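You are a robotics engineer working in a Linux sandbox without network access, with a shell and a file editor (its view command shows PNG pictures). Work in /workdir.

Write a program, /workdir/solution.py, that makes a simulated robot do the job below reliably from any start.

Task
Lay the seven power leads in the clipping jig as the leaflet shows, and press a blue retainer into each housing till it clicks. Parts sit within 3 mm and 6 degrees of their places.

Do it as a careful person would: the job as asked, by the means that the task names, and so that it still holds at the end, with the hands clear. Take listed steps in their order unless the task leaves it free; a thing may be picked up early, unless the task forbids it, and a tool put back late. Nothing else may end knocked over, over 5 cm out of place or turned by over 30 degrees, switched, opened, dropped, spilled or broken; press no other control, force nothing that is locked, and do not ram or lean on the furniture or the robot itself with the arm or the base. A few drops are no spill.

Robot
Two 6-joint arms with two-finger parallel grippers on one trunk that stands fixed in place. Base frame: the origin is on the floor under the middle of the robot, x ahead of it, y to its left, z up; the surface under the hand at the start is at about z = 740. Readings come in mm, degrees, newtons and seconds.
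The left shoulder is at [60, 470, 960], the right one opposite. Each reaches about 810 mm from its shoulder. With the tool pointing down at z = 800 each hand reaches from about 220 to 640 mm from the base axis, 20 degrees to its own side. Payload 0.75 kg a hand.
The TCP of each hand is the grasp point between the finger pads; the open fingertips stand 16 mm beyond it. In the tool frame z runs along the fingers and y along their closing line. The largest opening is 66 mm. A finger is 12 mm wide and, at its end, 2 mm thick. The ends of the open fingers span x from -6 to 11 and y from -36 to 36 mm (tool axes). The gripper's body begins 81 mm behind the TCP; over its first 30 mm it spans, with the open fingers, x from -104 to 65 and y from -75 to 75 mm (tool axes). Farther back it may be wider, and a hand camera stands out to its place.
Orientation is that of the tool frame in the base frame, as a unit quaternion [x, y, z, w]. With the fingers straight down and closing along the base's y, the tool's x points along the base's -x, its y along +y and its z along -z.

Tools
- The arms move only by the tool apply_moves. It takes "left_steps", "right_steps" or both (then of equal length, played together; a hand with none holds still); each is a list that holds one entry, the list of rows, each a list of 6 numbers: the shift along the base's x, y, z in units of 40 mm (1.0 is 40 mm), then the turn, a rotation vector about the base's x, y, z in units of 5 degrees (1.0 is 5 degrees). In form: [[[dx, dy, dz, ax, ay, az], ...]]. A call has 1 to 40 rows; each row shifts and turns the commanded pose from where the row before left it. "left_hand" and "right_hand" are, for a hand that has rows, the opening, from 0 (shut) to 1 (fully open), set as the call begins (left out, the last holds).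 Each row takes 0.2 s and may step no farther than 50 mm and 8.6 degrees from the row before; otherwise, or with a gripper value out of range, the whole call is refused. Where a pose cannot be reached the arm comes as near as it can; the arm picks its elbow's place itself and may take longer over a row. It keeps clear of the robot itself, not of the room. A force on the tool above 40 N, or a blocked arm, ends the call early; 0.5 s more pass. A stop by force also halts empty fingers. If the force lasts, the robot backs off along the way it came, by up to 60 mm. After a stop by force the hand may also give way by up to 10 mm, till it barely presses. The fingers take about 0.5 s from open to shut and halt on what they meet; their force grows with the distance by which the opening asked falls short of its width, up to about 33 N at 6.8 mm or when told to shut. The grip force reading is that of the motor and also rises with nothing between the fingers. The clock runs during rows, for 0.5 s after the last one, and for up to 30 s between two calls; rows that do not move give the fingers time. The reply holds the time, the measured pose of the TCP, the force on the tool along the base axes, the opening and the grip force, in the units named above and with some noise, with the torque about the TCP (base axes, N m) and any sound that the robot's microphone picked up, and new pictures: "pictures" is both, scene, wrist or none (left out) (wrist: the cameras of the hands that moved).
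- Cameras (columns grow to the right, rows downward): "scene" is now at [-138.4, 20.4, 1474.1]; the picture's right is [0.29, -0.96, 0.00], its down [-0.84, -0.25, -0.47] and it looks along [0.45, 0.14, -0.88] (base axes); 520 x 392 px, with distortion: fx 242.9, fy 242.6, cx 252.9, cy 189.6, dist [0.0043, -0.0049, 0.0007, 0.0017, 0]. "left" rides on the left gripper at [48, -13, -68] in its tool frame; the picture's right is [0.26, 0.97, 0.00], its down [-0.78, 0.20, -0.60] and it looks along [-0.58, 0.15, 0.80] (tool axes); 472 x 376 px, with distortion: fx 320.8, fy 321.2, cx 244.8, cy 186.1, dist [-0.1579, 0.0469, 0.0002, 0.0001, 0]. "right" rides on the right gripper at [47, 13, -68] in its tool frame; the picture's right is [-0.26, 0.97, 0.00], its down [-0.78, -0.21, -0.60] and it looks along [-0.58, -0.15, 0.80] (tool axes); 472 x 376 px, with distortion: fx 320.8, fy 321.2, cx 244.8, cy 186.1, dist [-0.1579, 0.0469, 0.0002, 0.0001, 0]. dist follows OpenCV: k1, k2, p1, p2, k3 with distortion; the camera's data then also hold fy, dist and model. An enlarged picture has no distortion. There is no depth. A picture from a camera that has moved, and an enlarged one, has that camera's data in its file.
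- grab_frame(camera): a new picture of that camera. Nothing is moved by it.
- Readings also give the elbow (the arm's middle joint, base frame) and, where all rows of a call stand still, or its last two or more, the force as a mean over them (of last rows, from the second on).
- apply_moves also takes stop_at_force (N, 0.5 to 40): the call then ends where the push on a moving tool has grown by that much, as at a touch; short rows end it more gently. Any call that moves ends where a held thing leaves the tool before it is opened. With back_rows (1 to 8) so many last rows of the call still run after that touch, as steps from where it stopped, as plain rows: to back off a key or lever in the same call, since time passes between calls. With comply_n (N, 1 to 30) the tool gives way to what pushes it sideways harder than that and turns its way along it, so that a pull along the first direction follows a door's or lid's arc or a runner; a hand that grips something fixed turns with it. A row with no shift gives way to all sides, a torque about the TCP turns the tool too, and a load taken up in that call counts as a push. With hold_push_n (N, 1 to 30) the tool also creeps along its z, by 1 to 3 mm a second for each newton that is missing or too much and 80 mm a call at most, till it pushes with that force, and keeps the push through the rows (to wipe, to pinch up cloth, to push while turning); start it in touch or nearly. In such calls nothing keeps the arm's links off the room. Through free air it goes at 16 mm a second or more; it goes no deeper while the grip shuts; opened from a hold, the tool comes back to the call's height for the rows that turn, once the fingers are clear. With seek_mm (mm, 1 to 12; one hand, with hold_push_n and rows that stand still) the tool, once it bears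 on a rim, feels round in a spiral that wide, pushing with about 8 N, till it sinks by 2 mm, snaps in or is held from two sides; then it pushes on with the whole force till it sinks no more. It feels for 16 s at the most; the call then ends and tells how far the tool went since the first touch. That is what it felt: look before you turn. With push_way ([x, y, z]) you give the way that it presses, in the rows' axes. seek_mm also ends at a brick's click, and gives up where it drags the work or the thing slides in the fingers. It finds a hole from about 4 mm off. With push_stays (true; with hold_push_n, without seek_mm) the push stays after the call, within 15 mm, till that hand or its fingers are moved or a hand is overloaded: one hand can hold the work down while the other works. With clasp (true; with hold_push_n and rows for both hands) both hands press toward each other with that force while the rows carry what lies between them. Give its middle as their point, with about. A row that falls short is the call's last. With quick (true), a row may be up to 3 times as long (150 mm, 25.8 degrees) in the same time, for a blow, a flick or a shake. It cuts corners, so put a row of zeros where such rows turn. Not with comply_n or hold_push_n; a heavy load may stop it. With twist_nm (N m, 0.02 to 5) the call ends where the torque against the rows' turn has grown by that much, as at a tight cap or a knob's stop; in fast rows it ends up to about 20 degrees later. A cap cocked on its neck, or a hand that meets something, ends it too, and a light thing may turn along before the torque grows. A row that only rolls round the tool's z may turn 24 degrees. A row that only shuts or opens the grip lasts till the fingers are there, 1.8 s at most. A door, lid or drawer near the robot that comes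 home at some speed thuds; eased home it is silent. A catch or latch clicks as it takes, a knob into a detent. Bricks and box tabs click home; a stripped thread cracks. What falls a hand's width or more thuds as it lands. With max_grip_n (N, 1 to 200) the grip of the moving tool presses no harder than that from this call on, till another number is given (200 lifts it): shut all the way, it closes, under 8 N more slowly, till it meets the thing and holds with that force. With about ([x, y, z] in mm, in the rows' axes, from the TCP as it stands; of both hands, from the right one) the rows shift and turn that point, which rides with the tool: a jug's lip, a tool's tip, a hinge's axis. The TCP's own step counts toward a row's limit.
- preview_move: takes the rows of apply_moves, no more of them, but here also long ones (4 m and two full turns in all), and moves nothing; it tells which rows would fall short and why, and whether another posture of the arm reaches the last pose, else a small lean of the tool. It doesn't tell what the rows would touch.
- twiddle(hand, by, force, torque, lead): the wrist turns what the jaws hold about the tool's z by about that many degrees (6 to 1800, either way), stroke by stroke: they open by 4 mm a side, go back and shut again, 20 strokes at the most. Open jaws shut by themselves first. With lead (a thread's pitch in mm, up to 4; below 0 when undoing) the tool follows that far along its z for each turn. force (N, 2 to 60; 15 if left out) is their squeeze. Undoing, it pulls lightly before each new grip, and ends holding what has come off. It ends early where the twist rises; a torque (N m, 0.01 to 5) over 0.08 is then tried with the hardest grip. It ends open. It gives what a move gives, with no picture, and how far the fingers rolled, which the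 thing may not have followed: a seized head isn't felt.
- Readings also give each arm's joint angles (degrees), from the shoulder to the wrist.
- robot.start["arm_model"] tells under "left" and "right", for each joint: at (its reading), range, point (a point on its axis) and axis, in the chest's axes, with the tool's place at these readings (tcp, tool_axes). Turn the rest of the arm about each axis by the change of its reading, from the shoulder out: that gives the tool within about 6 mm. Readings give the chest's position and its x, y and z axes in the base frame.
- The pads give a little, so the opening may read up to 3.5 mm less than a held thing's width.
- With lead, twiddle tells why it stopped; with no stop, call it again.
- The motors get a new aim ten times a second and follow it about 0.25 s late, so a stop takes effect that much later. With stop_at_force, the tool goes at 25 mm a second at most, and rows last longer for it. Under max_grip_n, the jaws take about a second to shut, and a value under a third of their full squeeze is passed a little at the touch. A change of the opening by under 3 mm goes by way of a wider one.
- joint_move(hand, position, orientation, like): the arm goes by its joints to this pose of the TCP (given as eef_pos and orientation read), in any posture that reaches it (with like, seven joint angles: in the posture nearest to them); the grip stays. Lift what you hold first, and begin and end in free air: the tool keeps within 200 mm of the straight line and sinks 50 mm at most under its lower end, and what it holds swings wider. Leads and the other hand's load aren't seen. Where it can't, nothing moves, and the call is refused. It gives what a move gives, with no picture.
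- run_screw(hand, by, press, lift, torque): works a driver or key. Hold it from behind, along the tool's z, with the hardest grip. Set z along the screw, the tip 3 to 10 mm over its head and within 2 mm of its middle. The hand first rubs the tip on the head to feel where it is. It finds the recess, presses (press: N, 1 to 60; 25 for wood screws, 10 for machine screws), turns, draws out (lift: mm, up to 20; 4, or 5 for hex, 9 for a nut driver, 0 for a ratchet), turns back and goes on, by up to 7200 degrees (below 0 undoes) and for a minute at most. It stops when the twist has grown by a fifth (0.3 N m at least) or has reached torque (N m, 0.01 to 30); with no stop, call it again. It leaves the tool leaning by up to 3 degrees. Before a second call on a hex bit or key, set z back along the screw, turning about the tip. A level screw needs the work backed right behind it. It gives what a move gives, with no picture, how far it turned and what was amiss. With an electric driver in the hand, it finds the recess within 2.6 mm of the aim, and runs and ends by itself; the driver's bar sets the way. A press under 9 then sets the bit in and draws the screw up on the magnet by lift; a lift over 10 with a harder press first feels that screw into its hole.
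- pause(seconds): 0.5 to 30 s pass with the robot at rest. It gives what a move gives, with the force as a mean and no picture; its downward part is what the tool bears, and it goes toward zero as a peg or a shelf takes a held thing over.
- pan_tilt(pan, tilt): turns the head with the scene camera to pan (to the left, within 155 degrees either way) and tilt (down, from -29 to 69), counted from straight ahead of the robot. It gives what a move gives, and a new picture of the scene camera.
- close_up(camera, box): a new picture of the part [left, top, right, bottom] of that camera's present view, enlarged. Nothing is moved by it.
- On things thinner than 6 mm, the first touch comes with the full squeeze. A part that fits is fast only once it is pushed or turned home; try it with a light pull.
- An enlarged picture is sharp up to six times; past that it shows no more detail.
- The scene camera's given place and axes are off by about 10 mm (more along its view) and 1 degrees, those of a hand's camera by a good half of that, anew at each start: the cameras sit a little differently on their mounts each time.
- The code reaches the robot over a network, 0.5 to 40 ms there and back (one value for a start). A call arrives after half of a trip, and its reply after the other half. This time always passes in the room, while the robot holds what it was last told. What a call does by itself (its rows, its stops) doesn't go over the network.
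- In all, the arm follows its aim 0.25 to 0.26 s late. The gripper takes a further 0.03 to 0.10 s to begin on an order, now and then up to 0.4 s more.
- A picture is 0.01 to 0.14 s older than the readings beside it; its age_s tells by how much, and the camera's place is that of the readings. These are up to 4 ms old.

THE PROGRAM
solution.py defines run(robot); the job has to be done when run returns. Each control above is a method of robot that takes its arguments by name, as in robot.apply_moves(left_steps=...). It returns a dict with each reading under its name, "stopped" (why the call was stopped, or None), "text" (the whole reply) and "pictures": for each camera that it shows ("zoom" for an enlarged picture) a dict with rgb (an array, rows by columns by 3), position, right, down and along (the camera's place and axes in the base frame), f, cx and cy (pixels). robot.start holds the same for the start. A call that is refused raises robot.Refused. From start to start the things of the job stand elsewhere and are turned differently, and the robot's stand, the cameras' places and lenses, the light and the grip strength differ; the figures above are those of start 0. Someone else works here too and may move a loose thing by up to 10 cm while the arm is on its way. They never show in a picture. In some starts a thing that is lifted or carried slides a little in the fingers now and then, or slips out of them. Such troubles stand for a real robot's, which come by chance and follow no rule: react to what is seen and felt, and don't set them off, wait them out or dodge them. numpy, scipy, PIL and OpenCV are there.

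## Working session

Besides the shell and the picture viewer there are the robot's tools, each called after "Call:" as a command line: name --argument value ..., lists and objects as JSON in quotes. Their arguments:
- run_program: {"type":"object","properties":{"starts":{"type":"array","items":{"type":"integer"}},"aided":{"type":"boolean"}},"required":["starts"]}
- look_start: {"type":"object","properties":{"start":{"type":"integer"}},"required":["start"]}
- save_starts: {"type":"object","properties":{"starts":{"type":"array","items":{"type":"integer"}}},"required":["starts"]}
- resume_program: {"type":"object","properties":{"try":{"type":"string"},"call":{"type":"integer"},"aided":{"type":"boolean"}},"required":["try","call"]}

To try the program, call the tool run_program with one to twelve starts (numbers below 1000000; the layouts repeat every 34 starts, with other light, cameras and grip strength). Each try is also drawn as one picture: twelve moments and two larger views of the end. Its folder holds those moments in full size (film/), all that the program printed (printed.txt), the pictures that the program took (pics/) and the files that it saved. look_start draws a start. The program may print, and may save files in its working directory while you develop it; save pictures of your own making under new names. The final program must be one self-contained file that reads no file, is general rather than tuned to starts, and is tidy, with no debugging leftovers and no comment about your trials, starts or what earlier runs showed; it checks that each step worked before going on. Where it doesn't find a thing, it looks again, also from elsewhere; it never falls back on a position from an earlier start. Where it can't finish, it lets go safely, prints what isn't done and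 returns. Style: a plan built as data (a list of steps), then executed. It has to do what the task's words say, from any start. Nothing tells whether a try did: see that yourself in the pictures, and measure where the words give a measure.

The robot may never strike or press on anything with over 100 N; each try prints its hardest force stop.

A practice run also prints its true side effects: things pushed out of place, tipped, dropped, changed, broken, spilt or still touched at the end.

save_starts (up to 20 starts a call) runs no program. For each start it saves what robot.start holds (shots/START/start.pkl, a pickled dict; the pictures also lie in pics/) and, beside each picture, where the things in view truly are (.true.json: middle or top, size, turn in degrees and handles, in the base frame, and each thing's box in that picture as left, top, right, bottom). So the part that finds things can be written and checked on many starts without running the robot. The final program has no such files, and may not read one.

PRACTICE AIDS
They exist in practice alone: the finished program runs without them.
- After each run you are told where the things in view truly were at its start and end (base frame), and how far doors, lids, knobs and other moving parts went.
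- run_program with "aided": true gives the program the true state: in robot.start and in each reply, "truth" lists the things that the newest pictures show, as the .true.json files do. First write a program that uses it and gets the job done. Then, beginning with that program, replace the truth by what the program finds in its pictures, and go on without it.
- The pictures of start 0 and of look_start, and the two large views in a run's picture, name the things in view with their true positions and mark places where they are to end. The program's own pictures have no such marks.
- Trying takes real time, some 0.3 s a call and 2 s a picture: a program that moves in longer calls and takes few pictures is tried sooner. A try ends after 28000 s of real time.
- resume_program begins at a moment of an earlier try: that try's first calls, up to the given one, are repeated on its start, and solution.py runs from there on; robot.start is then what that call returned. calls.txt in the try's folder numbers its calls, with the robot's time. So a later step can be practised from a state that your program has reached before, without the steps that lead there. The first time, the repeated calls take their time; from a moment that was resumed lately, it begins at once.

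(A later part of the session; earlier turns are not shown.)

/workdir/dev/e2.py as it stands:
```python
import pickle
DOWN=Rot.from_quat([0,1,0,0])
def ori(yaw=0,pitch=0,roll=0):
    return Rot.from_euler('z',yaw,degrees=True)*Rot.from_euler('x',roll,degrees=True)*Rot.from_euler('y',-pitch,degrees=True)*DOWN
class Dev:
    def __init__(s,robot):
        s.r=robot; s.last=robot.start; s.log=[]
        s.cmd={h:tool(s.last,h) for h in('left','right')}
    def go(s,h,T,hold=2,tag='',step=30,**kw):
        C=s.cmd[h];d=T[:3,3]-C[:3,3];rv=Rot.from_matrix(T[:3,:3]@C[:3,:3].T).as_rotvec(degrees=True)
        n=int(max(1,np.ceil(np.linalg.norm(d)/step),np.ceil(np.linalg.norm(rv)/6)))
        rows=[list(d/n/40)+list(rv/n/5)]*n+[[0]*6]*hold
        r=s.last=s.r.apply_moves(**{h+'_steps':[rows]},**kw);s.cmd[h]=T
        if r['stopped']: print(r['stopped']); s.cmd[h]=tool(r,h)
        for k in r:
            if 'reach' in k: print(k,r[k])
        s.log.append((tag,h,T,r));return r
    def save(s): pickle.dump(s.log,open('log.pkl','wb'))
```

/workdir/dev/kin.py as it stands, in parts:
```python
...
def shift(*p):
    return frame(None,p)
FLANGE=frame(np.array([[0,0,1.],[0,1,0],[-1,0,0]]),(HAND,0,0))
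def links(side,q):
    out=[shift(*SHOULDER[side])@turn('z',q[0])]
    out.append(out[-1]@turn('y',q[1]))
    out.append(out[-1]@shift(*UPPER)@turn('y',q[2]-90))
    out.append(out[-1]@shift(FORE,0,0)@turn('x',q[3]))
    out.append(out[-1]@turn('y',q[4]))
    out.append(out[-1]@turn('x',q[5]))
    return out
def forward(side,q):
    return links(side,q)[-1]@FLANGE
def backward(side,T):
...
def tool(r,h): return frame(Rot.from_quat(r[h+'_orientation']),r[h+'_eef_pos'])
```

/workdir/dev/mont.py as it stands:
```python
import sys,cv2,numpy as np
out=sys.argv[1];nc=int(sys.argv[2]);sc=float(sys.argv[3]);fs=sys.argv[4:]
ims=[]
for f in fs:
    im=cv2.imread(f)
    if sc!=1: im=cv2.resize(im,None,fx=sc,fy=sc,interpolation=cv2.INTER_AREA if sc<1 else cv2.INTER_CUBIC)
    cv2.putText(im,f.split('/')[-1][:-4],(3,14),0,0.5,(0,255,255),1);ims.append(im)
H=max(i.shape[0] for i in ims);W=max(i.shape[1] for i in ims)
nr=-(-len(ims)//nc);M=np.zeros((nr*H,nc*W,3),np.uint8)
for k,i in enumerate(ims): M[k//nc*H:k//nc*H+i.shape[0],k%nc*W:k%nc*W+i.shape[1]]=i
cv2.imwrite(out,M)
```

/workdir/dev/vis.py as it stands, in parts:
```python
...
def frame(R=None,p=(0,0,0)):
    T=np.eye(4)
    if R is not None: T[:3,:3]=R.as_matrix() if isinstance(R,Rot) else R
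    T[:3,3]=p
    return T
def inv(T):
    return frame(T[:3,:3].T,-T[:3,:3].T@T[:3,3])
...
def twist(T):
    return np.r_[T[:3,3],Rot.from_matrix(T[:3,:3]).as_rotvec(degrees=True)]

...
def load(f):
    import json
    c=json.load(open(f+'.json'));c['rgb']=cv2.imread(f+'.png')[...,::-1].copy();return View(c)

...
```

Call:
run_program --starts '[5,7,8,10,14,17]'

```text
start 5: the program ran to its end; ended at 80 s after 38 calls; force stops 0; side effects: none; picture: runs/008_start5/film.png
truly, at the start (base frame, mm): power lead middle [445.0, 333.0, 750.0], turned -90.0 degrees; power lead middle [393.0, 411.0, 750.0], turned -57.0 degrees; power lead middle [511.0, 403.0, 750.0], turned -80.0 degrees; power lead middle [473.0, -34.0, 750.0], turned -99.0 degrees; power lead middle [575.0, -44.0, 750.0], turned -66.0 degrees; power lead middle [659.0, -88.0, 750.0], turned -64.0 degrees; power lead middle [452.0, -160.0, 750.0], turned -91.0 degrees; power lead retainer middle [311.0, 197.0, 754.0], turned -85.0 degrees; power lead retainer middle [312.0, 158.0, 754.0], turned -89.0 degrees; power lead retainer middle [313.0, 117.0, 754.0], turned -85.0 degrees; power lead retainer middle [314.0, 78.0, 754.0], turned -88.0 degrees; power lead retainer middle [315.0, 37.0, 754.0], turned -85.0 degrees; power lead retainer middle [317.0, -3.0, 754.0], turned -86.0 degrees; power lead retainer middle [318.0, -41.0, 754.0], turned -94.0 degrees; pink lead small plug middle [401.0, 514.0, 746.0], turned -90.0 degrees; pink lead large plug middle [450.0, 544.0, 747.0], turned -90.0 degrees
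truly, at the end (base frame, mm): power lead middle [445.0, 333.0, 750.0], turned -90.0 degrees; power lead middle [393.0, 411.0, 750.0], turned -57.0 degrees; power lead middle [511.0, 403.0, 750.0], turned -80.0 degrees; power lead middle [473.0, -34.0, 750.0], turned -99.0 degrees; power lead middle [575.0, -44.0, 750.0], turned -66.0 degrees; power lead middle [659.0, -88.0, 750.0], turned -64.0 degrees; power lead middle [452.0, -160.0, 750.0], turned -91.0 degrees; power lead retainer middle [311.0, 197.0, 754.0], turned -85.0 degrees; power lead retainer middle [312.0, 158.0, 754.0], turned -89.0 degrees; power lead retainer middle [313.0, 117.0, 754.0], turned -85.0 degrees; power lead retainer middle [314.0, 78.0, 754.0], turned -88.0 degrees; power lead retainer middle [315.0, 37.0, 754.0], turned -85.0 degrees; power lead retainer middle [317.0, -3.0, 754.0], turned -86.0 degrees; power lead retainer middle [318.0, -41.0, 754.0], turned -94.0 degrees; pink test lead middle [348.0, 532.0, 743.0]; pink lead small plug middle [401.0, 514.0, 746.0], turned -90.0 degrees

start 7: the program ran to its end; ended at 80 s after 38 calls; force stops 0; side effects: none; picture: runs/008_start7/film.png
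truly, at the start (base frame, mm): power lead middle [574.0, 158.0, 750.0], turned -127.0 degrees; power lead middle [609.0, 232.0, 750.0], turned -102.0 degrees; power lead middle [528.0, 313.0, 750.0], turned -73.0 degrees; power lead middle [582.0, -191.0, 750.0], turned -104.0 degrees; power lead middle [413.0, -205.0, 750.0], turned -103.0 degrees; power lead middle [661.0, -264.0, 750.0], turned -85.0 degrees; power lead middle [396.0, -290.0, 750.0], turned -94.0 degrees; power lead retainer middle [310.0, 196.0, 754.0], turned -90.0 degrees; power lead retainer middle [308.0, 157.0, 754.0], turned -95.0 degrees; power lead retainer middle [305.0, 117.0, 754.0], turned -91.0 degrees; power lead retainer middle [302.0, 77.0, 754.0], turned -94.0 degrees; power lead retainer middle [299.0, 37.0, 754.0], turned -91.0 degrees; power lead retainer middle [297.0, -3.0, 754.0], turned -92.0 degrees; power lead retainer middle [294.0, -41.0, 754.0], turned -100.0 degrees; retainer rest middle [302.0, 77.0, 745.0], turned -94.0 degrees; pink lead small plug middle [401.0, 364.0, 746.0], turned -90.0 degrees
truly, at the end (base frame, mm): power lead middle [574.0, 158.0, 750.0], turned -127.0 degrees; power lead middle [609.0, 232.0, 750.0], turned -102.0 degrees; power lead middle [528.0, 313.0, 750.0], turned -73.0 degrees; power lead middle [582.0, -191.0, 750.0], turned -104.0 degrees; power lead middle [413.0, -205.0, 750.0], turned -103.0 degrees; power lead middle [661.0, -264.0, 750.0], turned -85.0 degrees; power lead middle [396.0, -290.0, 750.0], turned -94.0 degrees; power lead retainer middle [310.0, 196.0, 754.0], turned -90.0 degrees; power lead retainer middle [308.0, 157.0, 754.0], turned -95.0 degrees; power lead retainer middle [305.0, 117.0, 754.0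], turned -91.0 degrees; power lead retainer middle [302.0, 77.0, 754.0], turned -94.0 degrees; power lead retainer middle [299.0, 37.0, 754.0], turned -91.0 degrees; power lead retainer middle [297.0, -3.0, 754.0], turned -92.0 degrees; power lead retainer middle [294.0, -41.0, 754.0], turned -100.0 degrees; orange test lead middle [348.0, 461.0, 743.0]; green test lead middle [348.0, 540.0, 743.0]

start 8: the program ran to its end; ended at 79 s after 38 calls; force stops 0; side effects: none; picture: runs/008_start8/film.png
truly, at the start (base frame, mm): power lead middle [583.0, 232.0, 750.0], turned -94.0 degrees; power lead middle [697.0, 246.0, 750.0], turned -106.0 degrees; power lead middle [627.0, 325.0, 750.0], turned -96.0 degrees; power lead middle [634.0, -123.0, 750.0], turned -85.0 degrees; power lead middle [549.0, -217.0, 750.0], turned -86.0 degrees; power lead middle [716.0, -193.0, 750.0], turned -84.0 degrees; power lead middle [628.0, -245.0, 750.0], turned -91.0 degrees; power lead retainer middle [457.0, 179.0, 754.0], turned -92.0 degrees; power lead retainer middle [453.0, 140.0, 754.0], turned -97.0 degrees; power lead retainer middle [449.0, 100.0, 754.0], turned -93.0 degrees; power lead retainer middle [445.0, 61.0, 754.0], turned -96.0 degrees; power lead retainer middle [441.0, 20.0, 754.0], turned -93.0 degrees; power lead retainer middle [437.0, -19.0, 754.0], turned -94.0 degrees; power lead retainer middle [433.0, -58.0, 754.0], turned -102.0 degrees; retainer rest middle [445.0, 61.0, 745.0], turned -96.0 degrees; pink test lead middle [448.0, 432.0, 743.0]
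truly, at the end (base frame, mm): power lead middle [583.0, 232.0, 750.0], turned -94.0 degrees; power lead middle [697.0, 246.0, 750.0], turned -106.0 degrees; power lead middle [627.0, 325.0, 750.0], turned -96.0 degrees; power lead middle [634.0, -123.0, 750.0], turned -85.0 degrees; power lead middle [549.0, -217.0, 750.0], turned -86.0 degrees; power lead middle [716.0, -193.0, 750.0], turned -84.0 degrees; power lead middle [628.0, -245.0, 750.0], turned -91.0 degrees; power lead retainer middle [457.0, 179.0, 754.0], turned -92.0 degrees; power lead retainer middle [453.0, 140.0, 754.0], turned -97.0 degrees; power lead retainer middle [449.0, 100.0, 754.0], turned -93.0 degrees; power lead retainer middle [445.0, 61.0, 754.0], turned -96.0 degrees; power lead retainer middle [441.0, 20.0, 754.0], turned -93.0 degrees; power lead retainer middle [437.0, -19.0, 754.0], turned -94.0 degrees; power lead retainer middle [433.0, -58.0, 754.0], turned -102.0 degrees; orange test lead middle [448.0, 511.0, 743.0]; pink test lead middle [448.0, 432.0, 743.0]

start 10: the program ran to its end; ended at 80 s after 38 calls; force stops 0; side effects: none; picture: runs/008_start10/film.png
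truly, at the start (base frame, mm): power lead middle [531.0, 235.0, 750.0], turned -81.0 degrees; power lead middle [630.0, 282.0, 750.0], turned -77.0 degrees; power lead middle [536.0, 349.0, 750.0], turned -100.0 degrees; power lead middle [606.0, -141.0, 750.0], turned -73.0 degrees; power lead middle [480.0, -210.0, 750.0], turned -65.0 degrees; power lead middle [634.0, -214.0, 750.0], turned -81.0 degrees; power lead middle [551.0, -276.0, 750.0], turned -89.0 degrees; power lead retainer middle [367.0, 208.0, 754.0], turned -85.0 degrees; power lead retainer middle [368.0, 169.0, 754.0], turned -89.0 degrees; power lead retainer middle [370.0, 128.0, 754.0], turned -85.0 degrees; power lead retainer middle [371.0, 89.0, 754.0], turned -88.0 degrees; power lead retainer middle [372.0, 49.0, 754.0], turned -85.0 degrees; power lead retainer middle [374.0, 9.0, 754.0], turned -86.0 degrees; power lead retainer middle [375.0, -30.0, 754.0], turned -94.0 degrees; retainer rest middle [370.0, 89.0, 745.0], turned -88.0 degrees; pink lead small plug middle [451.0, 414.0, 746.0], turned -90.0 degrees
truly, at the end (base frame, mm): power lead middle [531.0, 235.0, 750.0], turned -81.0 degrees; power lead middle [630.0, 282.0, 750.0], turned -77.0 degrees; power lead middle [536.0, 349.0, 750.0], turned -100.0 degrees; power lead middle [606.0, -141.0, 750.0], turned -73.0 degrees; power lead middle [480.0, -210.0, 750.0], turned -65.0 degrees; power lead middle [634.0, -214.0, 750.0], turned -81.0 degrees; power lead middle [551.0, -276.0, 750.0], turned -89.0 degrees; power lead retainer middle [367.0, 208.0, 754.0], turned -85.0 degrees; power lead retainer middle [368.0, 169.0, 754.0], turned -89.0 degrees; power lead retainer middle [370.0, 128.0, 754.0], turned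 -85.0 degrees; power lead retainer middle [371.0, 89.0, 754.0], turned -88.0 degrees; power lead retainer middle [372.0, 49.0, 754.0], turned -85.0 degrees; power lead retainer middle [374.0, 9.0, 754.0], turned -86.0 degrees; power lead retainer middle [375.0, -30.0, 754.0], turned -94.0 degrees; orange test lead middle [398.0, 511.0, 743.0]; pink test lead middle [398.0, 432.0, 743.0]

start 14: the program ran to its end; ended at 79 s after 38 calls; force stops 0; side effects: none; picture: runs/008_start14/film.png
truly, at the start (base frame, mm): power lead middle [537.0, 307.0, 750.0], turned -90.0 degrees; power lead middle [403.0, 353.0, 750.0], turned -80.0 degrees; power lead middle [591.0, 419.0, 750.0], turned -88.0 degrees; power lead middle [530.0, -15.0, 750.0], turned -90.0 degrees; power lead middle [451.0, -80.0, 750.0], turned -79.0 degrees; power lead middle [545.0, -84.0, 750.0], turned -56.0 degrees; power lead middle [427.0, -179.0, 750.0], turned -74.0 degrees; power lead retainer middle [238.0, 176.0, 754.0], turned -74.0 degrees; power lead retainer middle [246.0, 138.0, 754.0], turned -79.0 degrees; power lead retainer middle [255.0, 98.0, 754.0], turned -75.0 degrees; power lead retainer middle [263.0, 59.0, 754.0], turned -77.0 degrees; power lead retainer middle [272.0, 20.0, 754.0], turned -75.0 degrees; power lead retainer middle [281.0, -19.0, 754.0], turned -76.0 degrees; power lead retainer middle [289.0, -57.0, 754.0], turned -84.0 degrees; retainer rest middle [263.0, 59.0, 745.0], turned -78.0 degrees; pink lead small plug middle [351.0, 514.0, 746.0], turned -90.0 degrees
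truly, at the end (base frame, mm): power lead middle [537.0, 307.0, 750.0], turned -90.0 degrees; power lead middle [403.0, 353.0, 750.0], turned -80.0 degrees; power lead middle [591.0, 419.0, 750.0], turned -88.0 degrees; power lead middle [530.0, -15.0, 750.0], turned -90.0 degrees; power lead middle [451.0, -80.0, 750.0], turned -79.0 degrees; power lead middle [545.0, -84.0, 750.0], turned -56.0 degrees; power lead middle [427.0, -179.0, 750.0], turned -74.0 degrees; power lead retainer middle [238.0, 176.0, 754.0], turned -74.0 degrees; power lead retainer middle [246.0, 138.0, 754.0], turned -79.0 degrees; power lead retainer middle [255.0, 98.0, 754.0], turned -75.0 degrees; power lead retainer middle [263.0, 59.0, 754.0], turned -77.0 degrees; power lead retainer middle [272.0, 20.0, 754.0], turned -75.0 degrees; power lead retainer middle [281.0, -19.0, 754.0], turned -76.0 degrees; power lead retainer middle [289.0, -57.0, 754.0], turned -84.0 degrees; pink lead small plug middle [351.0, 514.0, 746.0], turned -90.0 degrees; pink test lead middle [298.0, 532.0, 743.0]

start 17: the program ran to its end; ended at 80 s after 38 calls; force stops 0; side effects: none; picture: runs/008_start17/film.png
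truly, at the start (base frame, mm): power lead middle [532.0, 150.0, 750.0], turned -126.0 degrees; power lead middle [344.0, 265.0, 750.0], turned -95.0 degrees; power lead middle [547.0, 256.0, 750.0], turned -85.0 degrees; power lead middle [546.0, -173.0, 750.0], turned -86.0 degrees; power lead middle [496.0, -220.0, 750.0], turned -92.0 degrees; power lead middle [569.0, -291.0, 750.0], turned -108.0 degrees; power lead middle [369.0, -260.0, 750.0], turned -75.0 degrees; power lead retainer middle [285.0, 5.0, 754.0], turned -89.0 degrees; power lead retainer middle [283.0, -34.0, 754.0], turned -93.0 degrees; power lead retainer middle [281.0, -75.0, 754.0], turned -90.0 degrees; power lead retainer middle [280.0, -114.0, 754.0], turned -92.0 degrees; power lead retainer middle [278.0, -155.0, 754.0], turned -90.0 degrees; power lead retainer middle [276.0, -194.0, 754.0], turned -91.0 degrees; power lead retainer middle [275.0, -233.0, 754.0], turned -98.0 degrees; retainer rest middle [279.0, -114.0, 745.0], turned -92.0 degrees; pink lead small plug middle [351.0, 364.0, 746.0], turned -90.0 degrees
truly, at the end (base frame, mm): power lead middle [532.0, 150.0, 750.0], turned -126.0 degrees; power lead middle [344.0, 265.0, 750.0], turned -95.0 degrees; power lead middle [547.0, 256.0, 750.0], turned -85.0 degrees; power lead middle [546.0, -173.0, 750.0], turned -86.0 degrees; power lead middle [496.0, -220.0, 750.0], turned -92.0 degrees; power lead middle [569.0, -291.0, 750.0], turned -108.0 degrees; power lead middle [369.0, -260.0, 750.0], turned -75.0 degrees; power lead retainer middle [285.0, 5.0, 754.0], turned -89.0 degrees; power lead retainer middle [283.0, -34.0, 754.0], turned -93.0 degrees; power lead retainer middle [281.0, -75.0, 754.0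], turned -90.0 degrees; power lead retainer middle [280.0, -114.0, 754.0], turned -92.0 degrees; power lead retainer middle [278.0, -155.0, 754.0], turned -90.0 degrees; power lead retainer middle [276.0, -194.0, 754.0], turned -91.0 degrees; power lead retainer middle [275.0, -233.0, 754.0], turned -98.0 degrees; orange lead small plug middle [351.0, 443.0, 746.0], turned -90.0 degrees; orange test lead middle [298.0, 461.0, 743.0]
```

```bash
cd /workdir; ls runs; python3 dev/mont.py /tmp/m.png 6 0.62 $(for r in $(ls -d runs/*|tail -6); do ls $r/pics/*zoom.png; done)
```

```text
002_start0
003_start0
004_start0
005_start0
006_start0
007_start0
008_start10
008_start14
008_start17
008_start5
008_start7
008_start8
```

View /tmp/m.png

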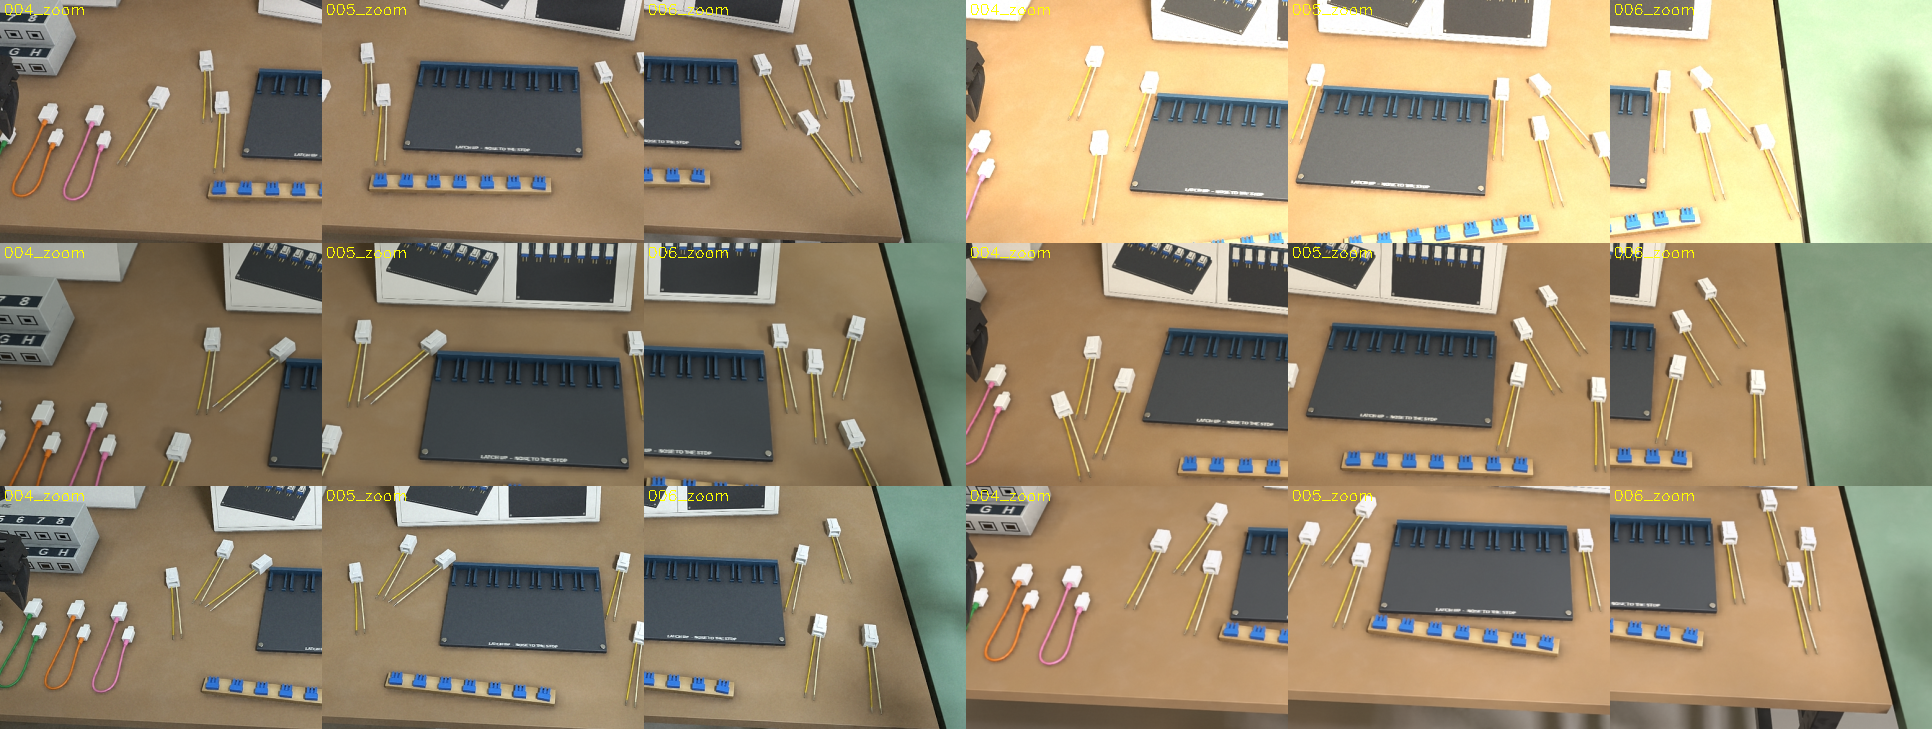

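```bash
cd /workdir; cat > /tmp/b.py <<'EOF'
import sys;sys.path.insert(0,'dev')
from shapes import *
exec(open('dev/kin.py').read())
import pickle,glob
np.set_printoptions(suppress=True,precision=2,linewidth=190)
for f in sorted(glob.glob('runs/008*/log.pkl')):
    L=pickle.load(open(f,'rb'))
    for h in('left','right'):
        X=[];prev=None
        for tag,hh,T,r in L:
            if hh!=h or tag=='f':continue
            qc=backward(h,T);q=backward(h,tool(r,h))
            if tag=='jm' and 'start5' in f: print('jm',q-qc,r['clock'])
            if tag=='r':
                Tb=frame(Rot.from_rotvec(0.1*Rot.from_matrix(prev[:3,:3]@T[:3,:3].T).as_rotvec()).as_matrix()@T[:3,:3],T[:3,3]*.9+prev[:3,3]*.1)
                X.append(np.r_[q-qc,qc-backward(h,Tb),qc])
            prev=T
        X=np.array(X);o=[]
        for j in range(6):
            up=X[X[:,6+j]>0.3,j];dn=X[X[:,6+j]<-0.3,j]
            o.append('%5.2f(%.2f)%5.2f(%.2f)'%(up.mean(),up.std(),dn.mean(),dn.std()))
        print(f[9:16],h[0],' | '.join(o))
EOF
python3 /tmp/b.py 2>/dev/null
```

```text
start10 l  0.09(0.09) 0.06(0.12) |  0.29(0.11) 1.49(0.16) | -0.09(0.17) 0.90(0.23) | -0.25(0.41)-0.02(0.23) | -0.15(0.26) 0.25(0.29) |  0.10(0.16) 0.21(0.39)
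start10 r -0.01(0.16) 0.15(0.11) |  0.50(0.47) 1.49(0.36) | -0.20(0.11) 0.84(0.26) | -0.18(0.12) 0.32(0.32) | -0.20(0.27) 0.24(0.11) | -0.30(0.39) 0.22(0.28)
start14 l  0.07(0.16) 0.15(0.17) |  0.25(0.16) 1.39(0.17) | -0.01(0.33) 0.80(0.18) | -0.81(0.42) 0.10(0.29) | -0.11(0.16) 0.11(0.22) |  0.15(0.39) 0.53(0.47)
start14 r -0.09(0.13) 0.09(0.19) |  0.37(0.40) 1.41(0.31) | -0.06(0.15) 0.94(0.34) |  0.02(0.25)-0.00(0.64) | -0.25(0.22) 0.25(0.14) |  0.04(0.53) 0.06(0.32)
start17 l  0.09(0.09) 0.17(0.07) |  0.31(0.23) 1.35(0.30) | -0.10(0.16) 0.80(0.33) | -0.87(0.48) 0.18(0.23) | -0.19(0.20) 0.46(0.30) |  0.01(0.52) 0.67(0.54)
start17 r -0.07(0.14) 0.03(0.08) |  0.67(0.45) 1.38(0.39) | -0.13(0.21) 0.56(0.50) | -0.08(0.12) 0.24(1.14) | -0.13(0.49) 0.22(0.14) | -0.24(1.07) 0.21(0.08)
jm [-0.04  0.9   0.02 -0.09  0.12 -0.  ] 1.6
start5/ l -0.05(0.21) 0.22(0.24) |  0.43(0.16) 0.98(0.07) |  0.01(0.27) 0.82(0.38) | -0.80(0.48) 0.04(0.20) | -0.25(0.45) 0.33(0.17) |  0.19(0.51) 0.61(0.34)
jm [ 0.23  0.96 -0.07 -0.17  0.14  0.08] 3.5
start5/ r -0.10(0.29) 0.12(0.13) |  0.66(0.55) 1.47(0.49) | -0.08(0.20) 0.69(0.41) | -0.11(0.28) 0.70(0.90) | -0.02(0.27) 0.11(0.05) | -0.74(0.89) 0.23(0.34)
start7/ l  0.03(0.05) 0.05(0.16) |  0.38(0.17) 1.38(0.11) | -0.11(0.16) 0.59(0.24) | -0.96(0.53) 0.02(0.18) |  0.02(0.24) 0.50(0.13) |  0.10(0.37) 0.56(0.53)
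start7/ r -0.09(0.16) 0.13(0.12) |  0.39(0.45) 1.37(0.30) | -0.13(0.21) 0.99(0.60) | -0.30(0.20) 0.54(0.75) | -0.40(0.25) 0.55(0.16) | -0.59(0.75) 0.39(0.39)
start8/ l  0.07(0.04)-0.02(0.17) |  0.26(0.13) 1.32(0.08) | -0.03(0.15) 0.77(0.22) | -0.50(0.40) 0.10(0.33) |  0.06(0.16) 0.32(0.25) | -0.23(0.15) 0.47(0.41)
start8/ r -0.04(0.12) 0.15(0.18) |  0.49(0.47) 1.51(0.39) | -0.23(0.22) 0.95(0.33) | -0.11(0.20) 0.59(1.10) | -0.13(0.19) 0.32(0.11) | -0.41(0.97) 0.31(0.21)
```

```bash
cd /workdir/dev; cat > e1.py <<'EOF'
def between(A,B,t):
    rv=Rot.from_matrix(B[:3,:3]@A[:3,:3].T).as_rotvec()
    return frame(Rot.from_rotvec(rv*t).as_matrix()@A[:3,:3],A[:3,3]+t*(B[:3,3]-A[:3,3]))
class Arm:
    def __init__(s,robot,side):
        s.robot,s.side=robot,side;s.log=[]
        s.lag=np.array([[-.2,.25],[0.0,1.7],[-.15,.95],[-.25,.25],[-.25,.25],[-.25,.25]])
    def sync(s,T):
        s.r=s.robot.joint_move(hand=s.side,position=T[:3,3].tolist(),orientation=Rot.from_matrix(T[:3,:3]).as_quat().tolist());s.aim=T
    def q(s): return backward(s.side,tool(s.r,s.side))
    def move(s,T,pace=25,hold=1,tag='',tol=0.04):
        q0=s.q();A=forward(s.side,q0);d=np.linalg.norm(T[:3,3]-A[:3,3]);ang=np.linalg.norm(twist(inv(A)@T)[3:])
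        n=int(np.ceil(max(d/pace,ang/5,1e-3)));ts=list(np.arange(1,n+1)/n)
        if d/n>4: ts=ts[:-1]+[1-0.5/n,1-0.2/n,1-0.07/n,1]
        off=q0-backward(s.side,s.aim);at=q0.copy();way=np.full(6,-1);rows=[];aim=s.aim
        for t in ts:
            q=backward(s.side,between(A,T,t))
            go=np.abs(q-at)>tol
            way=np.where(go,(q<at).astype(int),way);at=np.where(go,q,at)
            off=np.where(way>=0,s.lag[np.arange(6),way],off)
            C=forward(s.side,np.where(way>=0,q,q0)-off)
            rows.append(np.r_[(C[:3,3]-aim[:3,3])/40,Rot.from_matrix(C[:3,:3]@aim[:3,:3].T).as_rotvec(degrees=True)/5].tolist());aim=C
        s.r=s.robot.apply_moves(**{s.side+'_steps':[rows+[[0]*6]*hold]});s.aim=aim
        q1=s.q();err=q1-q
        for j in np.flatnonzero(way>=0):
            if d/n<=4: s.lag[j,way[j]]+=0.7*err[j]
        e=(tool(s.r,s.side)@shift(0,0,16))[:3,3]-(T@shift(0,0,16))[:3,3]
        s.log.append((tag,q0,q,q1,backward(s.side,aim),e,way));return e
def run(robot):
    rng=np.random.default_rng(0);out={}
    A={h:Arm(robot,h) for h in('left','right')}
    for h,s in(('left',1),('right',-1)): A[h].sync(frame(ori(),(330,480*s,930)))
    for h,s in(('left',1),('right',-1)):
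        a=A[h]
        for i in range(8):
            while 1:
                T=frame(ori(0,rng.uniform(20,40)),(rng.uniform(430,600),s*rng.uniform(20,250),830))
                if backward(h,T)[2]>30 and backward(h,shift(0,0,20)@T)[2]>30: break
            a.move(shift(-20,0,15)@T,tag='far')
            a.move(shift(-12,0,0)@T,pace=4,tag='down')
            for k in range(4): a.move(shift(-12,0,0)@T,tag='fix%d'%k)
            for k in range(4): a.move(shift(-9+3*k,0,0)@T,pace=1.5,tag='fwd%d'%k)
        a.move(frame(ori(),(330,480*s,930)))
        out[h]=a.log
    pickle.dump(out,open('log.pkl','wb'))
EOF
cat vis.py kin.py e2.py e1.py > ../solution.py
```

```text
(no output)
```

Call:
run_program --starts '[5]'

```text
start 5: the program ran to its end; ended at 230 s after 164 calls; force stops 0; side effects: none; picture: runs/009_start5/film.png
truly, at the start (base frame, mm): power lead middle [445.0, 333.0, 750.0], turned -90.0 degrees; power lead middle [393.0, 411.0, 750.0], turned -57.0 degrees; power lead middle [511.0, 403.0, 750.0], turned -80.0 degrees; power lead middle [473.0, -34.0, 750.0], turned -99.0 degrees; power lead middle [575.0, -44.0, 750.0], turned -66.0 degrees; power lead middle [659.0, -88.0, 750.0], turned -64.0 degrees; power lead middle [452.0, -160.0, 750.0], turned -91.0 degrees; power lead retainer middle [311.0, 197.0, 754.0], turned -85.0 degrees; power lead retainer middle [312.0, 158.0, 754.0], turned -89.0 degrees; power lead retainer middle [313.0, 117.0, 754.0], turned -85.0 degrees; power lead retainer middle [314.0, 78.0, 754.0], turned -88.0 degrees; power lead retainer middle [315.0, 37.0, 754.0], turned -85.0 degrees; power lead retainer middle [317.0, -3.0, 754.0], turned -86.0 degrees; power lead retainer middle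 [318.0, -41.0, 754.0], turned -94.0 degrees; pink lead small plug middle [401.0, 514.0, 746.0], turned -90.0 degrees; pink lead large plug middle [450.0, 544.0, 747.0], turned -90.0 degrees
truly, at the end (base frame, mm): power lead middle [445.0, 333.0, 750.0], turned -90.0 degrees; power lead middle [393.0, 411.0, 750.0], turned -57.0 degrees; power lead middle [511.0, 403.0, 750.0], turned -80.0 degrees; power lead middle [473.0, -34.0, 750.0], turned -99.0 degrees; power lead middle [575.0, -44.0, 750.0], turned -66.0 degrees; power lead middle [659.0, -88.0, 750.0], turned -64.0 degrees; power lead middle [452.0, -160.0, 750.0], turned -91.0 degrees; power lead retainer middle [311.0, 197.0, 754.0], turned -85.0 degrees; power lead retainer middle [312.0, 158.0, 754.0], turned -89.0 degrees; power lead retainer middle [313.0, 117.0, 754.0], turned -85.0 degrees; power lead retainer middle [314.0, 78.0, 754.0], turned -88.0 degrees; power lead retainer middle [315.0, 37.0, 754.0], turned -85.0 degrees; power lead retainer middle [317.0, -3.0, 754.0], turned -86.0 degrees; power lead retainer middle [318.0, -41.0, 754.0], turned -94.0 degrees; pink test lead middle [348.0, 532.0, 743.0]; pink lead small plug middle [401.0, 514.0, 746.0], turned -90.0 degrees
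```

```bash
cd /workdir; R=$(ls -d runs/*|tail -1); python3 - $R <<'EOF'
import sys,pickle,numpy as np
np.set_printoptions(suppress=True,precision=2,linewidth=190,floatmode='fixed',sign=' ')
L=pickle.load(open(sys.argv[1]+'/log.pkl','rb'))
for h in L:
    for t in ['far','down']+['fix%d'%k for k in range(4)]+['fwd%d'%k for k in range(4)]:
        E=np.array([l[5] for l in L[h] if l[0]==t]);Q=np.array([l[3]-l[2] for l in L[h] if l[0]==t])
        print(h,t,np.sqrt((E**2).mean(0)),np.abs(E).max(0),np.sqrt((Q**2).mean(0)))
for l in L['right'][30:50]: print('%5s'%l[0],'want',l[2]-l[1],'got',l[3]-l[1],'off',l[3]-l[4])
EOF
```

```text
left far [ 1.84  1.91  2.89] [ 3.76  4.68  5.73] [ 0.14  0.27  0.52  0.39  0.32  0.49]
left down [ 1.44  1.60  2.32] [ 2.83  3.84  4.31] [ 0.14  0.39  0.48  0.24  0.43  0.18]
left fix0 [ 1.35  1.29  2.77] [ 2.31  2.03  5.77] [ 0.11  0.31  0.61  0.17  0.43  0.22]
left fix1 [ 0.99  1.03  2.09] [ 1.85  1.88  4.70] [ 0.11  0.15  0.38  0.24  0.46  0.30]
left fix2 [ 1.30  1.27  1.64] [ 1.99  2.21  3.35] [ 0.10  0.12  0.46  0.14  0.23  0.16]
left fix3 [ 0.93  0.81  1.39] [ 1.89  1.31  2.53] [ 0.10  0.14  0.30  0.21  0.23  0.23]
left fwd0 [ 0.84  1.03  1.13] [ 1.29  2.00  2.29] [ 0.10  0.13  0.21  0.30  0.34  0.37]
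left fwd1 [ 0.71  0.63  0.55] [ 1.37  1.15  0.90] [ 0.09  0.13  0.34  0.39  0.28  0.44]
left fwd2 [ 0.43  1.44  1.01] [ 0.78  2.96  1.45] [ 0.10  0.20  0.41  0.32  0.29  0.41]
left fwd3 [ 0.54  0.84  0.59] [ 0.78  1.41  1.00] [ 0.10  0.17  0.26  0.20  0.24  0.28]
right far [ 1.15  0.62  1.53] [ 2.23  1.02  2.36] [ 0.11  0.24  0.41  0.44  0.34  0.55]
right down [ 0.94  1.44  1.11] [ 2.06  2.39  2.04] [ 0.09  0.22  0.37  0.48  0.28  0.61]
right fix0 [ 0.54  1.61  1.30] [ 1.04  3.05  2.05] [ 0.06  0.07  0.26  0.33  0.25  0.45]
right fix1 [ 1.01  1.31  1.86] [ 1.74  3.37  3.96] [ 0.08  0.06  0.35  0.33  0.23  0.37]
right fix2 [ 0.99  0.76  1.17] [ 1.61  1.36  2.11] [ 0.06  0.08  0.32  0.35  0.26  0.47]
right fix3 [ 0.58  0.71  1.13] [ 1.01  1.38  2.12] [ 0.06  0.12  0.25  0.35  0.25  0.44]
right fwd0 [ 1.11  1.08  0.92] [ 1.89  2.22  1.46] [ 0.11  0.09  0.17  0.24  0.37  0.28]
right fwd1 [ 0.77  1.08  0.62] [ 1.45  1.77  0.93] [ 0.05  0.07  0.20  0.36  0.24  0.32]
right fwd2 [ 0.58  0.88  0.82] [ 1.20  1.61  1.18] [ 0.10  0.18  0.24  0.52  0.25  0.45]
right fwd3 [ 1.04  0.63  0.76] [ 1.60  1.17  1.34] [ 0.09  0.11  0.30  0.43  0.31  0.56]
  far want [-2.84 -7.18 10.99 -2.34 -4.72  1.03] got [-2.98 -6.92 10.50 -1.81 -4.22  0.22] off [ 0.14  2.14 -0.30  0.79  0.65 -0.64]
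 down want [-0.54  2.16 -0.87 -1.07 -1.69  1.08] got [-0.64  1.82 -0.32 -1.11 -1.74  0.84] off [ 0.18  0.21  1.11  0.21  0.11 -0.07]
 fix0 want [ 0.10  0.34 -0.55  0.04  0.05  0.25] got [ 0.12  0.38 -0.67  0.05  0.18  0.45] off [-0.12  0.35  0.83  0.34  0.33  0.21]
 fix1 want [-0.02 -0.04  0.12 -0.00 -0.14 -0.21] got [ 0.03 -0.00  0.00 -0.40  0.02 -0.18] off [-0.08  1.92  0.08 -0.06  0.28  0.21]
 fix2 want [-0.06 -0.04  0.11  0.40 -0.16 -0.02] got [-0.03 -0.02 -0.05  0.10  0.04 -0.13] off [ 0.23  1.90 -0.06  0.04  0.44  0.08]
 fix3 want [-0.03 -0.02  0.17  0.30 -0.20  0.11] got [-0.06 -0.01  0.08  0.52 -0.08 -0.37] off [ 0.18  1.90 -0.10  0.36  0.50 -0.33]
 fwd0 want [-0.22  0.34 -0.60  0.06  0.00 -0.09] got [-0.12  0.32 -0.54 -0.10 -0.15  0.06] off [ 0.32  0.32  0.92  0.13  0.35  0.35]
 fwd1 want [-0.35  0.37 -0.76  0.45  0.28 -0.70] got [-0.36  0.38 -0.64  0.21  0.11 -0.59] off [ 0.29  0.34  1.03 -0.06  0.11  0.42]
 fwd2 want [-0.24  0.35 -0.83  0.53  0.31 -0.68] got [-0.22  0.34 -0.48  0.18 -0.08 -0.23] off [ 0.31  0.32  1.34 -0.34 -0.23  0.83]
 fwd3 want [-0.27  0.39 -1.07  0.64  0.53 -1.01] got [-0.36  0.43 -1.15  0.51  0.18 -1.15] off [ 0.22  0.36  1.15 -0.36 -0.46  0.55]
  far want [-17.15 -10.50  14.66  11.13  -8.79 -21.74] got [-17.04 -10.60  15.27  11.10  -9.36 -21.54] off [ 0.36  1.81  0.54 -0.35 -0.11  0.79]
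 down want [-0.60  2.78 -2.20 -0.43 -0.59  0.03] got [-0.73  2.73 -2.44 -0.18 -0.82 -1.10] off [ 0.12  0.30  0.93  0.46  0.24 -0.31]
 fix0 want [ 0.13  0.05  0.24 -0.24  0.22  1.13] got [ 0.04  0.09  0.60 -0.82  0.15  1.66] off [-0.21  0.35  0.29 -0.19 -0.43  0.34]
 fix1 want [ 0.09 -0.04 -0.36  0.58  0.07 -0.53] got [-0.02 -0.11 -0.77  1.20  0.58 -1.26] off [-0.29  1.83  0.59  0.30  0.10 -0.14]
 fix2 want [ 0.10  0.07  0.41 -0.63 -0.51  0.73] got [ 0.09  0.20 -0.07 -0.32 -0.35  0.29] off [-0.27  0.47 -0.30  0.30  0.46 -0.26]
 fix3 want [ 0.01 -0.13  0.48 -0.31 -0.15  0.44] got [ 0.07  0.00  0.10 -0.03  0.27  0.05] off [-0.20  1.99 -0.54  0.49  0.83 -0.51]
 fwd0 want [-0.24  0.29 -0.41  0.08 -0.15 -0.17] got [-0.25  0.14 -0.29 -0.06 -0.66  0.03] off [ 0.14  0.28  0.84 -0.03  0.20  0.27]
 fwd1 want [-0.16  0.57 -0.93  0.51  0.78 -0.74] got [-0.19  0.44 -0.56  0.84  0.52 -1.29] off [ 0.12  0.19  1.17  0.34 -0.31 -0.33]
 fwd2 want [-0.15  0.56 -1.18  0.02  0.53  0.00] got [-0.14  0.65 -1.21 -0.12  0.81  0.31] off [ 0.13  0.32  1.03  0.22  0.04 -0.02]
 fwd3 want [-0.18  0.34 -0.79  0.50  0.01 -0.84] got [-0.02  0.54 -1.30  0.12  0.37 -0.16] off [ 0.29  0.49  0.53 -0.14  0.41  0.52]
```

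```bash
cd /workdir/dev; cat >> kin.py <<'EOF'
def motor_angles(side,r):
    told=np.delete(r[side+'_joint angles'],2)*(np.array([-1,1,1,-1,1,-1]) if side=='left' else 1)
    T=tool(r,side);elbow=np.array(r[side+'_elbow'])
    def miss(q):
        L=links(side,q);e=twist(inv(T)@L[-1]@FLANGE)
        return np.r_[e[:3]/0.08,e[3:]/0.05,(q-told)/0.04,(L[2][:3,3]-elbow)/0.08]
    e=miss(told);J=np.stack([(miss(told+d*0.01)-e)/0.01 for d in np.eye(6)],1)
    return told-np.linalg.lstsq(J,e,rcond=None)[0]
EOF
cat > e1.py <<'EOF'
def run(robot):
    h='right';log=[]
    T=frame(ori(0,30),(540,-120,830))
    r=robot.joint_move(hand=h,position=T[:3,3].tolist(),orientation=Rot.from_matrix(T[:3,:3]).as_quat().tolist());aim=T
    q=backward(h,T)
    def to(qs,tag):
        nonlocal aim
        rows=[]
        for x in qs:
            C=forward(h,x)
            rows.append(np.r_[(C[:3,3]-aim[:3,3])/40,Rot.from_matrix(C[:3,:3]@aim[:3,:3].T).as_rotvec(degrees=True)/5].tolist());aim=C
        r=robot.apply_moves(right_steps=[rows]);log.append((tag,qs[-1].copy(),r))
    for j,st in((2,.2),(4,.15),(3,.15),(1,.25),(0,.1)):
        for k in [1]*10+[-1]*14:
            q[j]+=k*st;to([q],j)
    pickle.dump(log,open('log.pkl','wb'))
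EOF
cat vis.py kin.py e2.py e1.py > ../solution.py
```

```text
(no output)
```

Call:
run_program --starts '[5]'

```text
start 5: the program ran to its end; ended at 91 s after 121 calls; force stops 0; side effects: none; picture: runs/010_start5/film.png
truly, at the start (base frame, mm): power lead middle [445.0, 333.0, 750.0], turned -90.0 degrees; power lead middle [393.0, 411.0, 750.0], turned -57.0 degrees; power lead middle [511.0, 403.0, 750.0], turned -80.0 degrees; power lead middle [473.0, -34.0, 750.0], turned -99.0 degrees; power lead middle [575.0, -44.0, 750.0], turned -66.0 degrees; power lead middle [659.0, -88.0, 750.0], turned -64.0 degrees; power lead middle [452.0, -160.0, 750.0], turned -91.0 degrees; power lead retainer middle [311.0, 197.0, 754.0], turned -85.0 degrees; power lead retainer middle [312.0, 158.0, 754.0], turned -89.0 degrees; power lead retainer middle [313.0, 117.0, 754.0], turned -85.0 degrees; power lead retainer middle [314.0, 78.0, 754.0], turned -88.0 degrees; power lead retainer middle [315.0, 37.0, 754.0], turned -85.0 degrees; power lead retainer middle [317.0, -3.0, 754.0], turned -86.0 degrees; power lead retainer middle [318.0, -41.0, 754.0], turned -94.0 degrees; pink lead small plug middle [401.0, 514.0, 746.0], turned -90.0 degrees; pink lead large plug middle [450.0, 544.0, 747.0], turned -90.0 degrees
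truly, at the end (base frame, mm): power lead middle [445.0, 333.0, 750.0], turned -90.0 degrees; power lead middle [393.0, 411.0, 750.0], turned -57.0 degrees; power lead middle [511.0, 403.0, 750.0], turned -80.0 degrees; power lead middle [473.0, -34.0, 750.0], turned -99.0 degrees; power lead middle [575.0, -44.0, 750.0], turned -66.0 degrees; power lead middle [659.0, -88.0, 750.0], turned -64.0 degrees; power lead middle [452.0, -160.0, 750.0], turned -91.0 degrees; power lead retainer middle [311.0, 197.0, 754.0], turned -85.0 degrees; power lead retainer middle [312.0, 158.0, 754.0], turned -89.0 degrees; power lead retainer middle [313.0, 117.0, 754.0], turned -85.0 degrees; power lead retainer middle [314.0, 78.0, 754.0], turned -88.0 degrees; power lead retainer middle [315.0, 37.0, 754.0], turned -85.0 degrees; power lead retainer middle [317.0, -3.0, 754.0], turned -86.0 degrees; power lead retainer middle [318.0, -41.0, 754.0], turned -94.0 degrees; retainer rest middle [314.0, 78.0, 745.0], turned -88.0 degrees; pink lead small plug middle [401.0, 514.0, 746.0], turned -90.0 degrees
```

```bash
cd /workdir; R=$(ls -d runs/*|tail -1); python3 - $R <<'EOF'
import sys
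exec(open('solution.py').read())
np.set_printoptions(suppress=True,precision=2,linewidth=220,floatmode='fixed',sign=' ')
L=pickle.load(open(sys.argv[1]+'/log.pkl','rb'))
for j in (2,4,3,1,0):
    Q=np.array([motor_angles('right',l[2]) for l in L if l[0]==j]);C=np.array([l[1] for l in L if l[0]==j])
    print('joint',j,'cmd',C[:,j]-C[0,j]);print('        pos',Q[:,j]-C[0,j]);print('        off',Q[:,j]-C[:,j])
    for k in range(6):
        if k!=j: print('    other',k,(Q-C)[:,k].mean().round(2),(Q-C)[:,k].std().round(3),end=';')
    print()
r=L[5][2];print(r['text'][:600])
print(np.array([(tool(l[2],'right')[:3,3]-forward('right',motor_angles('right',l[2]))[:3,3]) for l in L]).std(0))
print(np.array([np.delete(l[2]['right_joint angles'],2)-motor_angles('right',l[2]) for l in L]).std(0))
EOF
```

```text
joint 2 cmd [ 0.00  0.20  0.40  0.60  0.80  1.00  1.20  1.40  1.60  1.80  1.60  1.40  1.20  1.00  0.80  0.60  0.40  0.20  0.00 -0.20 -0.40 -0.60 -0.80 -1.00]
        pos [ 0.12  0.22  0.46  0.65  0.91  1.10  1.37  1.56  1.57  1.51  1.53  1.68  1.77  1.62  1.42  1.18  0.96  0.95  0.85  0.47  0.00 -0.36 -0.40 -0.42]
        off [ 0.12  0.02  0.06  0.05  0.11  0.10  0.17  0.16 -0.03 -0.29 -0.07  0.28  0.57  0.62  0.62  0.58  0.56  0.75  0.85  0.67  0.40  0.24  0.40  0.58]
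    other 0 -0.04 0.01;    other 1 0.72 0.189;    other 3 0.25 0.114;    other 4 0.15 0.246;    other 5 -0.14 0.16;
joint 4 cmd [ 0.00  0.15  0.30  0.45  0.60  0.75  0.90  1.05  1.20  1.35  1.20  1.05  0.90  0.75  0.60  0.45  0.30  0.15  0.00 -0.15 -0.30 -0.45 -0.60 -0.75]
        pos [-0.08 -0.08  0.19  0.28  0.26  0.28  0.91  1.04  1.03  1.16  1.35  0.98  0.95  0.91  0.91  0.61  0.60  0.60  0.59  0.56  0.47 -0.32 -0.33 -0.75]
        off [-0.08 -0.23 -0.11 -0.17 -0.34 -0.47  0.01 -0.01 -0.17 -0.19  0.15 -0.07  0.05  0.16  0.31  0.16  0.30  0.45  0.59  0.71  0.77  0.13  0.27  0.00]
    other 0 -0.04 0.011;    other 1 0.89 0.024;    other 2 0.4 0.139;    other 3 0.16 0.068;    other 5 -0.09 0.135;
joint 3 cmd [ 0.00  0.15  0.30  0.45  0.60  0.75  0.90  1.05  1.20  1.35  1.20  1.05  0.90  0.75  0.60  0.45  0.30  0.15  0.00 -0.15 -0.30 -0.45 -0.60 -0.75]
        pos [ 0.01  0.31  0.30  0.29  1.01  1.08  1.08  1.09  1.10  1.70  1.50  1.50  0.99  0.98  0.61  0.61  0.59  0.59  0.28  0.30 -0.22 -0.19 -0.42 -0.52]
        off [ 0.01  0.16 -0.00 -0.16  0.41  0.33  0.18  0.04 -0.10  0.35  0.30  0.45  0.09  0.23  0.01  0.16  0.29  0.44  0.28  0.45  0.08  0.26  0.18  0.23]
    other 0 -0.03 0.008;    other 1 0.93 0.007;    other 2 0.45 0.082;    other 4 -0.07 0.104;    other 5 0.01 0.204;
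joint 1 cmd [ 0.00  0.25  0.50  0.75  1.00  1.25  1.50  1.75  2.00  2.25  2.00  1.75  1.50  1.25  1.00  0.75  0.50  0.25  0.00 -0.25 -0.50 -0.75 -1.00 -1.25]
        pos [ 0.67  0.68  0.68  1.07  1.36  1.87  1.97  2.25  2.42  2.95  2.95  2.96  2.95  2.94  2.94  2.92  2.67  2.48  2.31  2.16  2.05  1.87  1.52  1.14]
        off [ 0.67  0.43  0.18  0.32  0.36  0.62  0.47  0.50  0.42  0.70  0.95  1.21  1.45  1.69  1.94  2.17  2.17  2.23  2.31  2.41  2.55  2.62  2.52  2.39]
    other 0 -0.03 0.015;    other 2 0.32 0.186;    other 3 0.23 0.23;    other 4 0.15 0.241;    other 5 -0.18 0.263;
joint 0 cmd [ 0.00  0.10  0.20  0.30  0.40  0.50  0.60  0.70  0.80  0.90  0.80  0.70  0.60  0.50  0.40  0.30  0.20  0.10  0.00 -0.10 -0.20 -0.30 -0.40 -0.50]
        pos [-0.14 -0.13 -0.01  0.06  0.11  0.15  0.21  0.58  0.65  0.65  0.65  0.65  0.65  0.66  0.63  0.54  0.38  0.28  0.10  0.10 -0.18 -0.21 -0.22 -0.22]
        off [-0.14 -0.23 -0.21 -0.24 -0.29 -0.35 -0.39 -0.12 -0.15 -0.25 -0.15 -0.05  0.05  0.16  0.23  0.24  0.18  0.18  0.10  0.20  0.02  0.09  0.18  0.28]
    other 1 2.12 0.178;    other 2 0.06 0.126;    other 3 0.5 0.159;    other 4 0.3 0.206;    other 5 -0.47 0.149;
clock: 6.1
left_eef_pos: [440.1, 331.1, 1016.1]
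left_orientation: [0.001, 1.0, 0.002, -0.006]
left_force: [2.7, -1.6, 2.4]
left_torque: [0.02, 0.13, -0.01]
left_gripper_width: 66.0
left_grasp_force: 0.1
left_joint angles: [20.0, 9.6, 0.0, 86.1, 0.1, 85.0, 19.9]
left_elbow: [162.0, 432.9, 1246.1]
right_eef_pos: [534.2, -125.4, 817.2]
right_orientation: [-0.002, 0.969, -0.009, 0.248]
right_force: [2.7, 0.8, 1.9]
right_torque: [0.02, 0.07, -0.06]
right_gripper_width: 66.0
right_grasp_force: 0.0
right_joint angles: [42.6, 43.7, 0.0, 74.8, -29.0, 44.0, 60.3]
right_elbow: [243.9, -301.0, 1136.0]
rig
[ 0.07  0.07  0.09]
[ 0.02  0.03  0.05  0.03  0.03  0.02]
```

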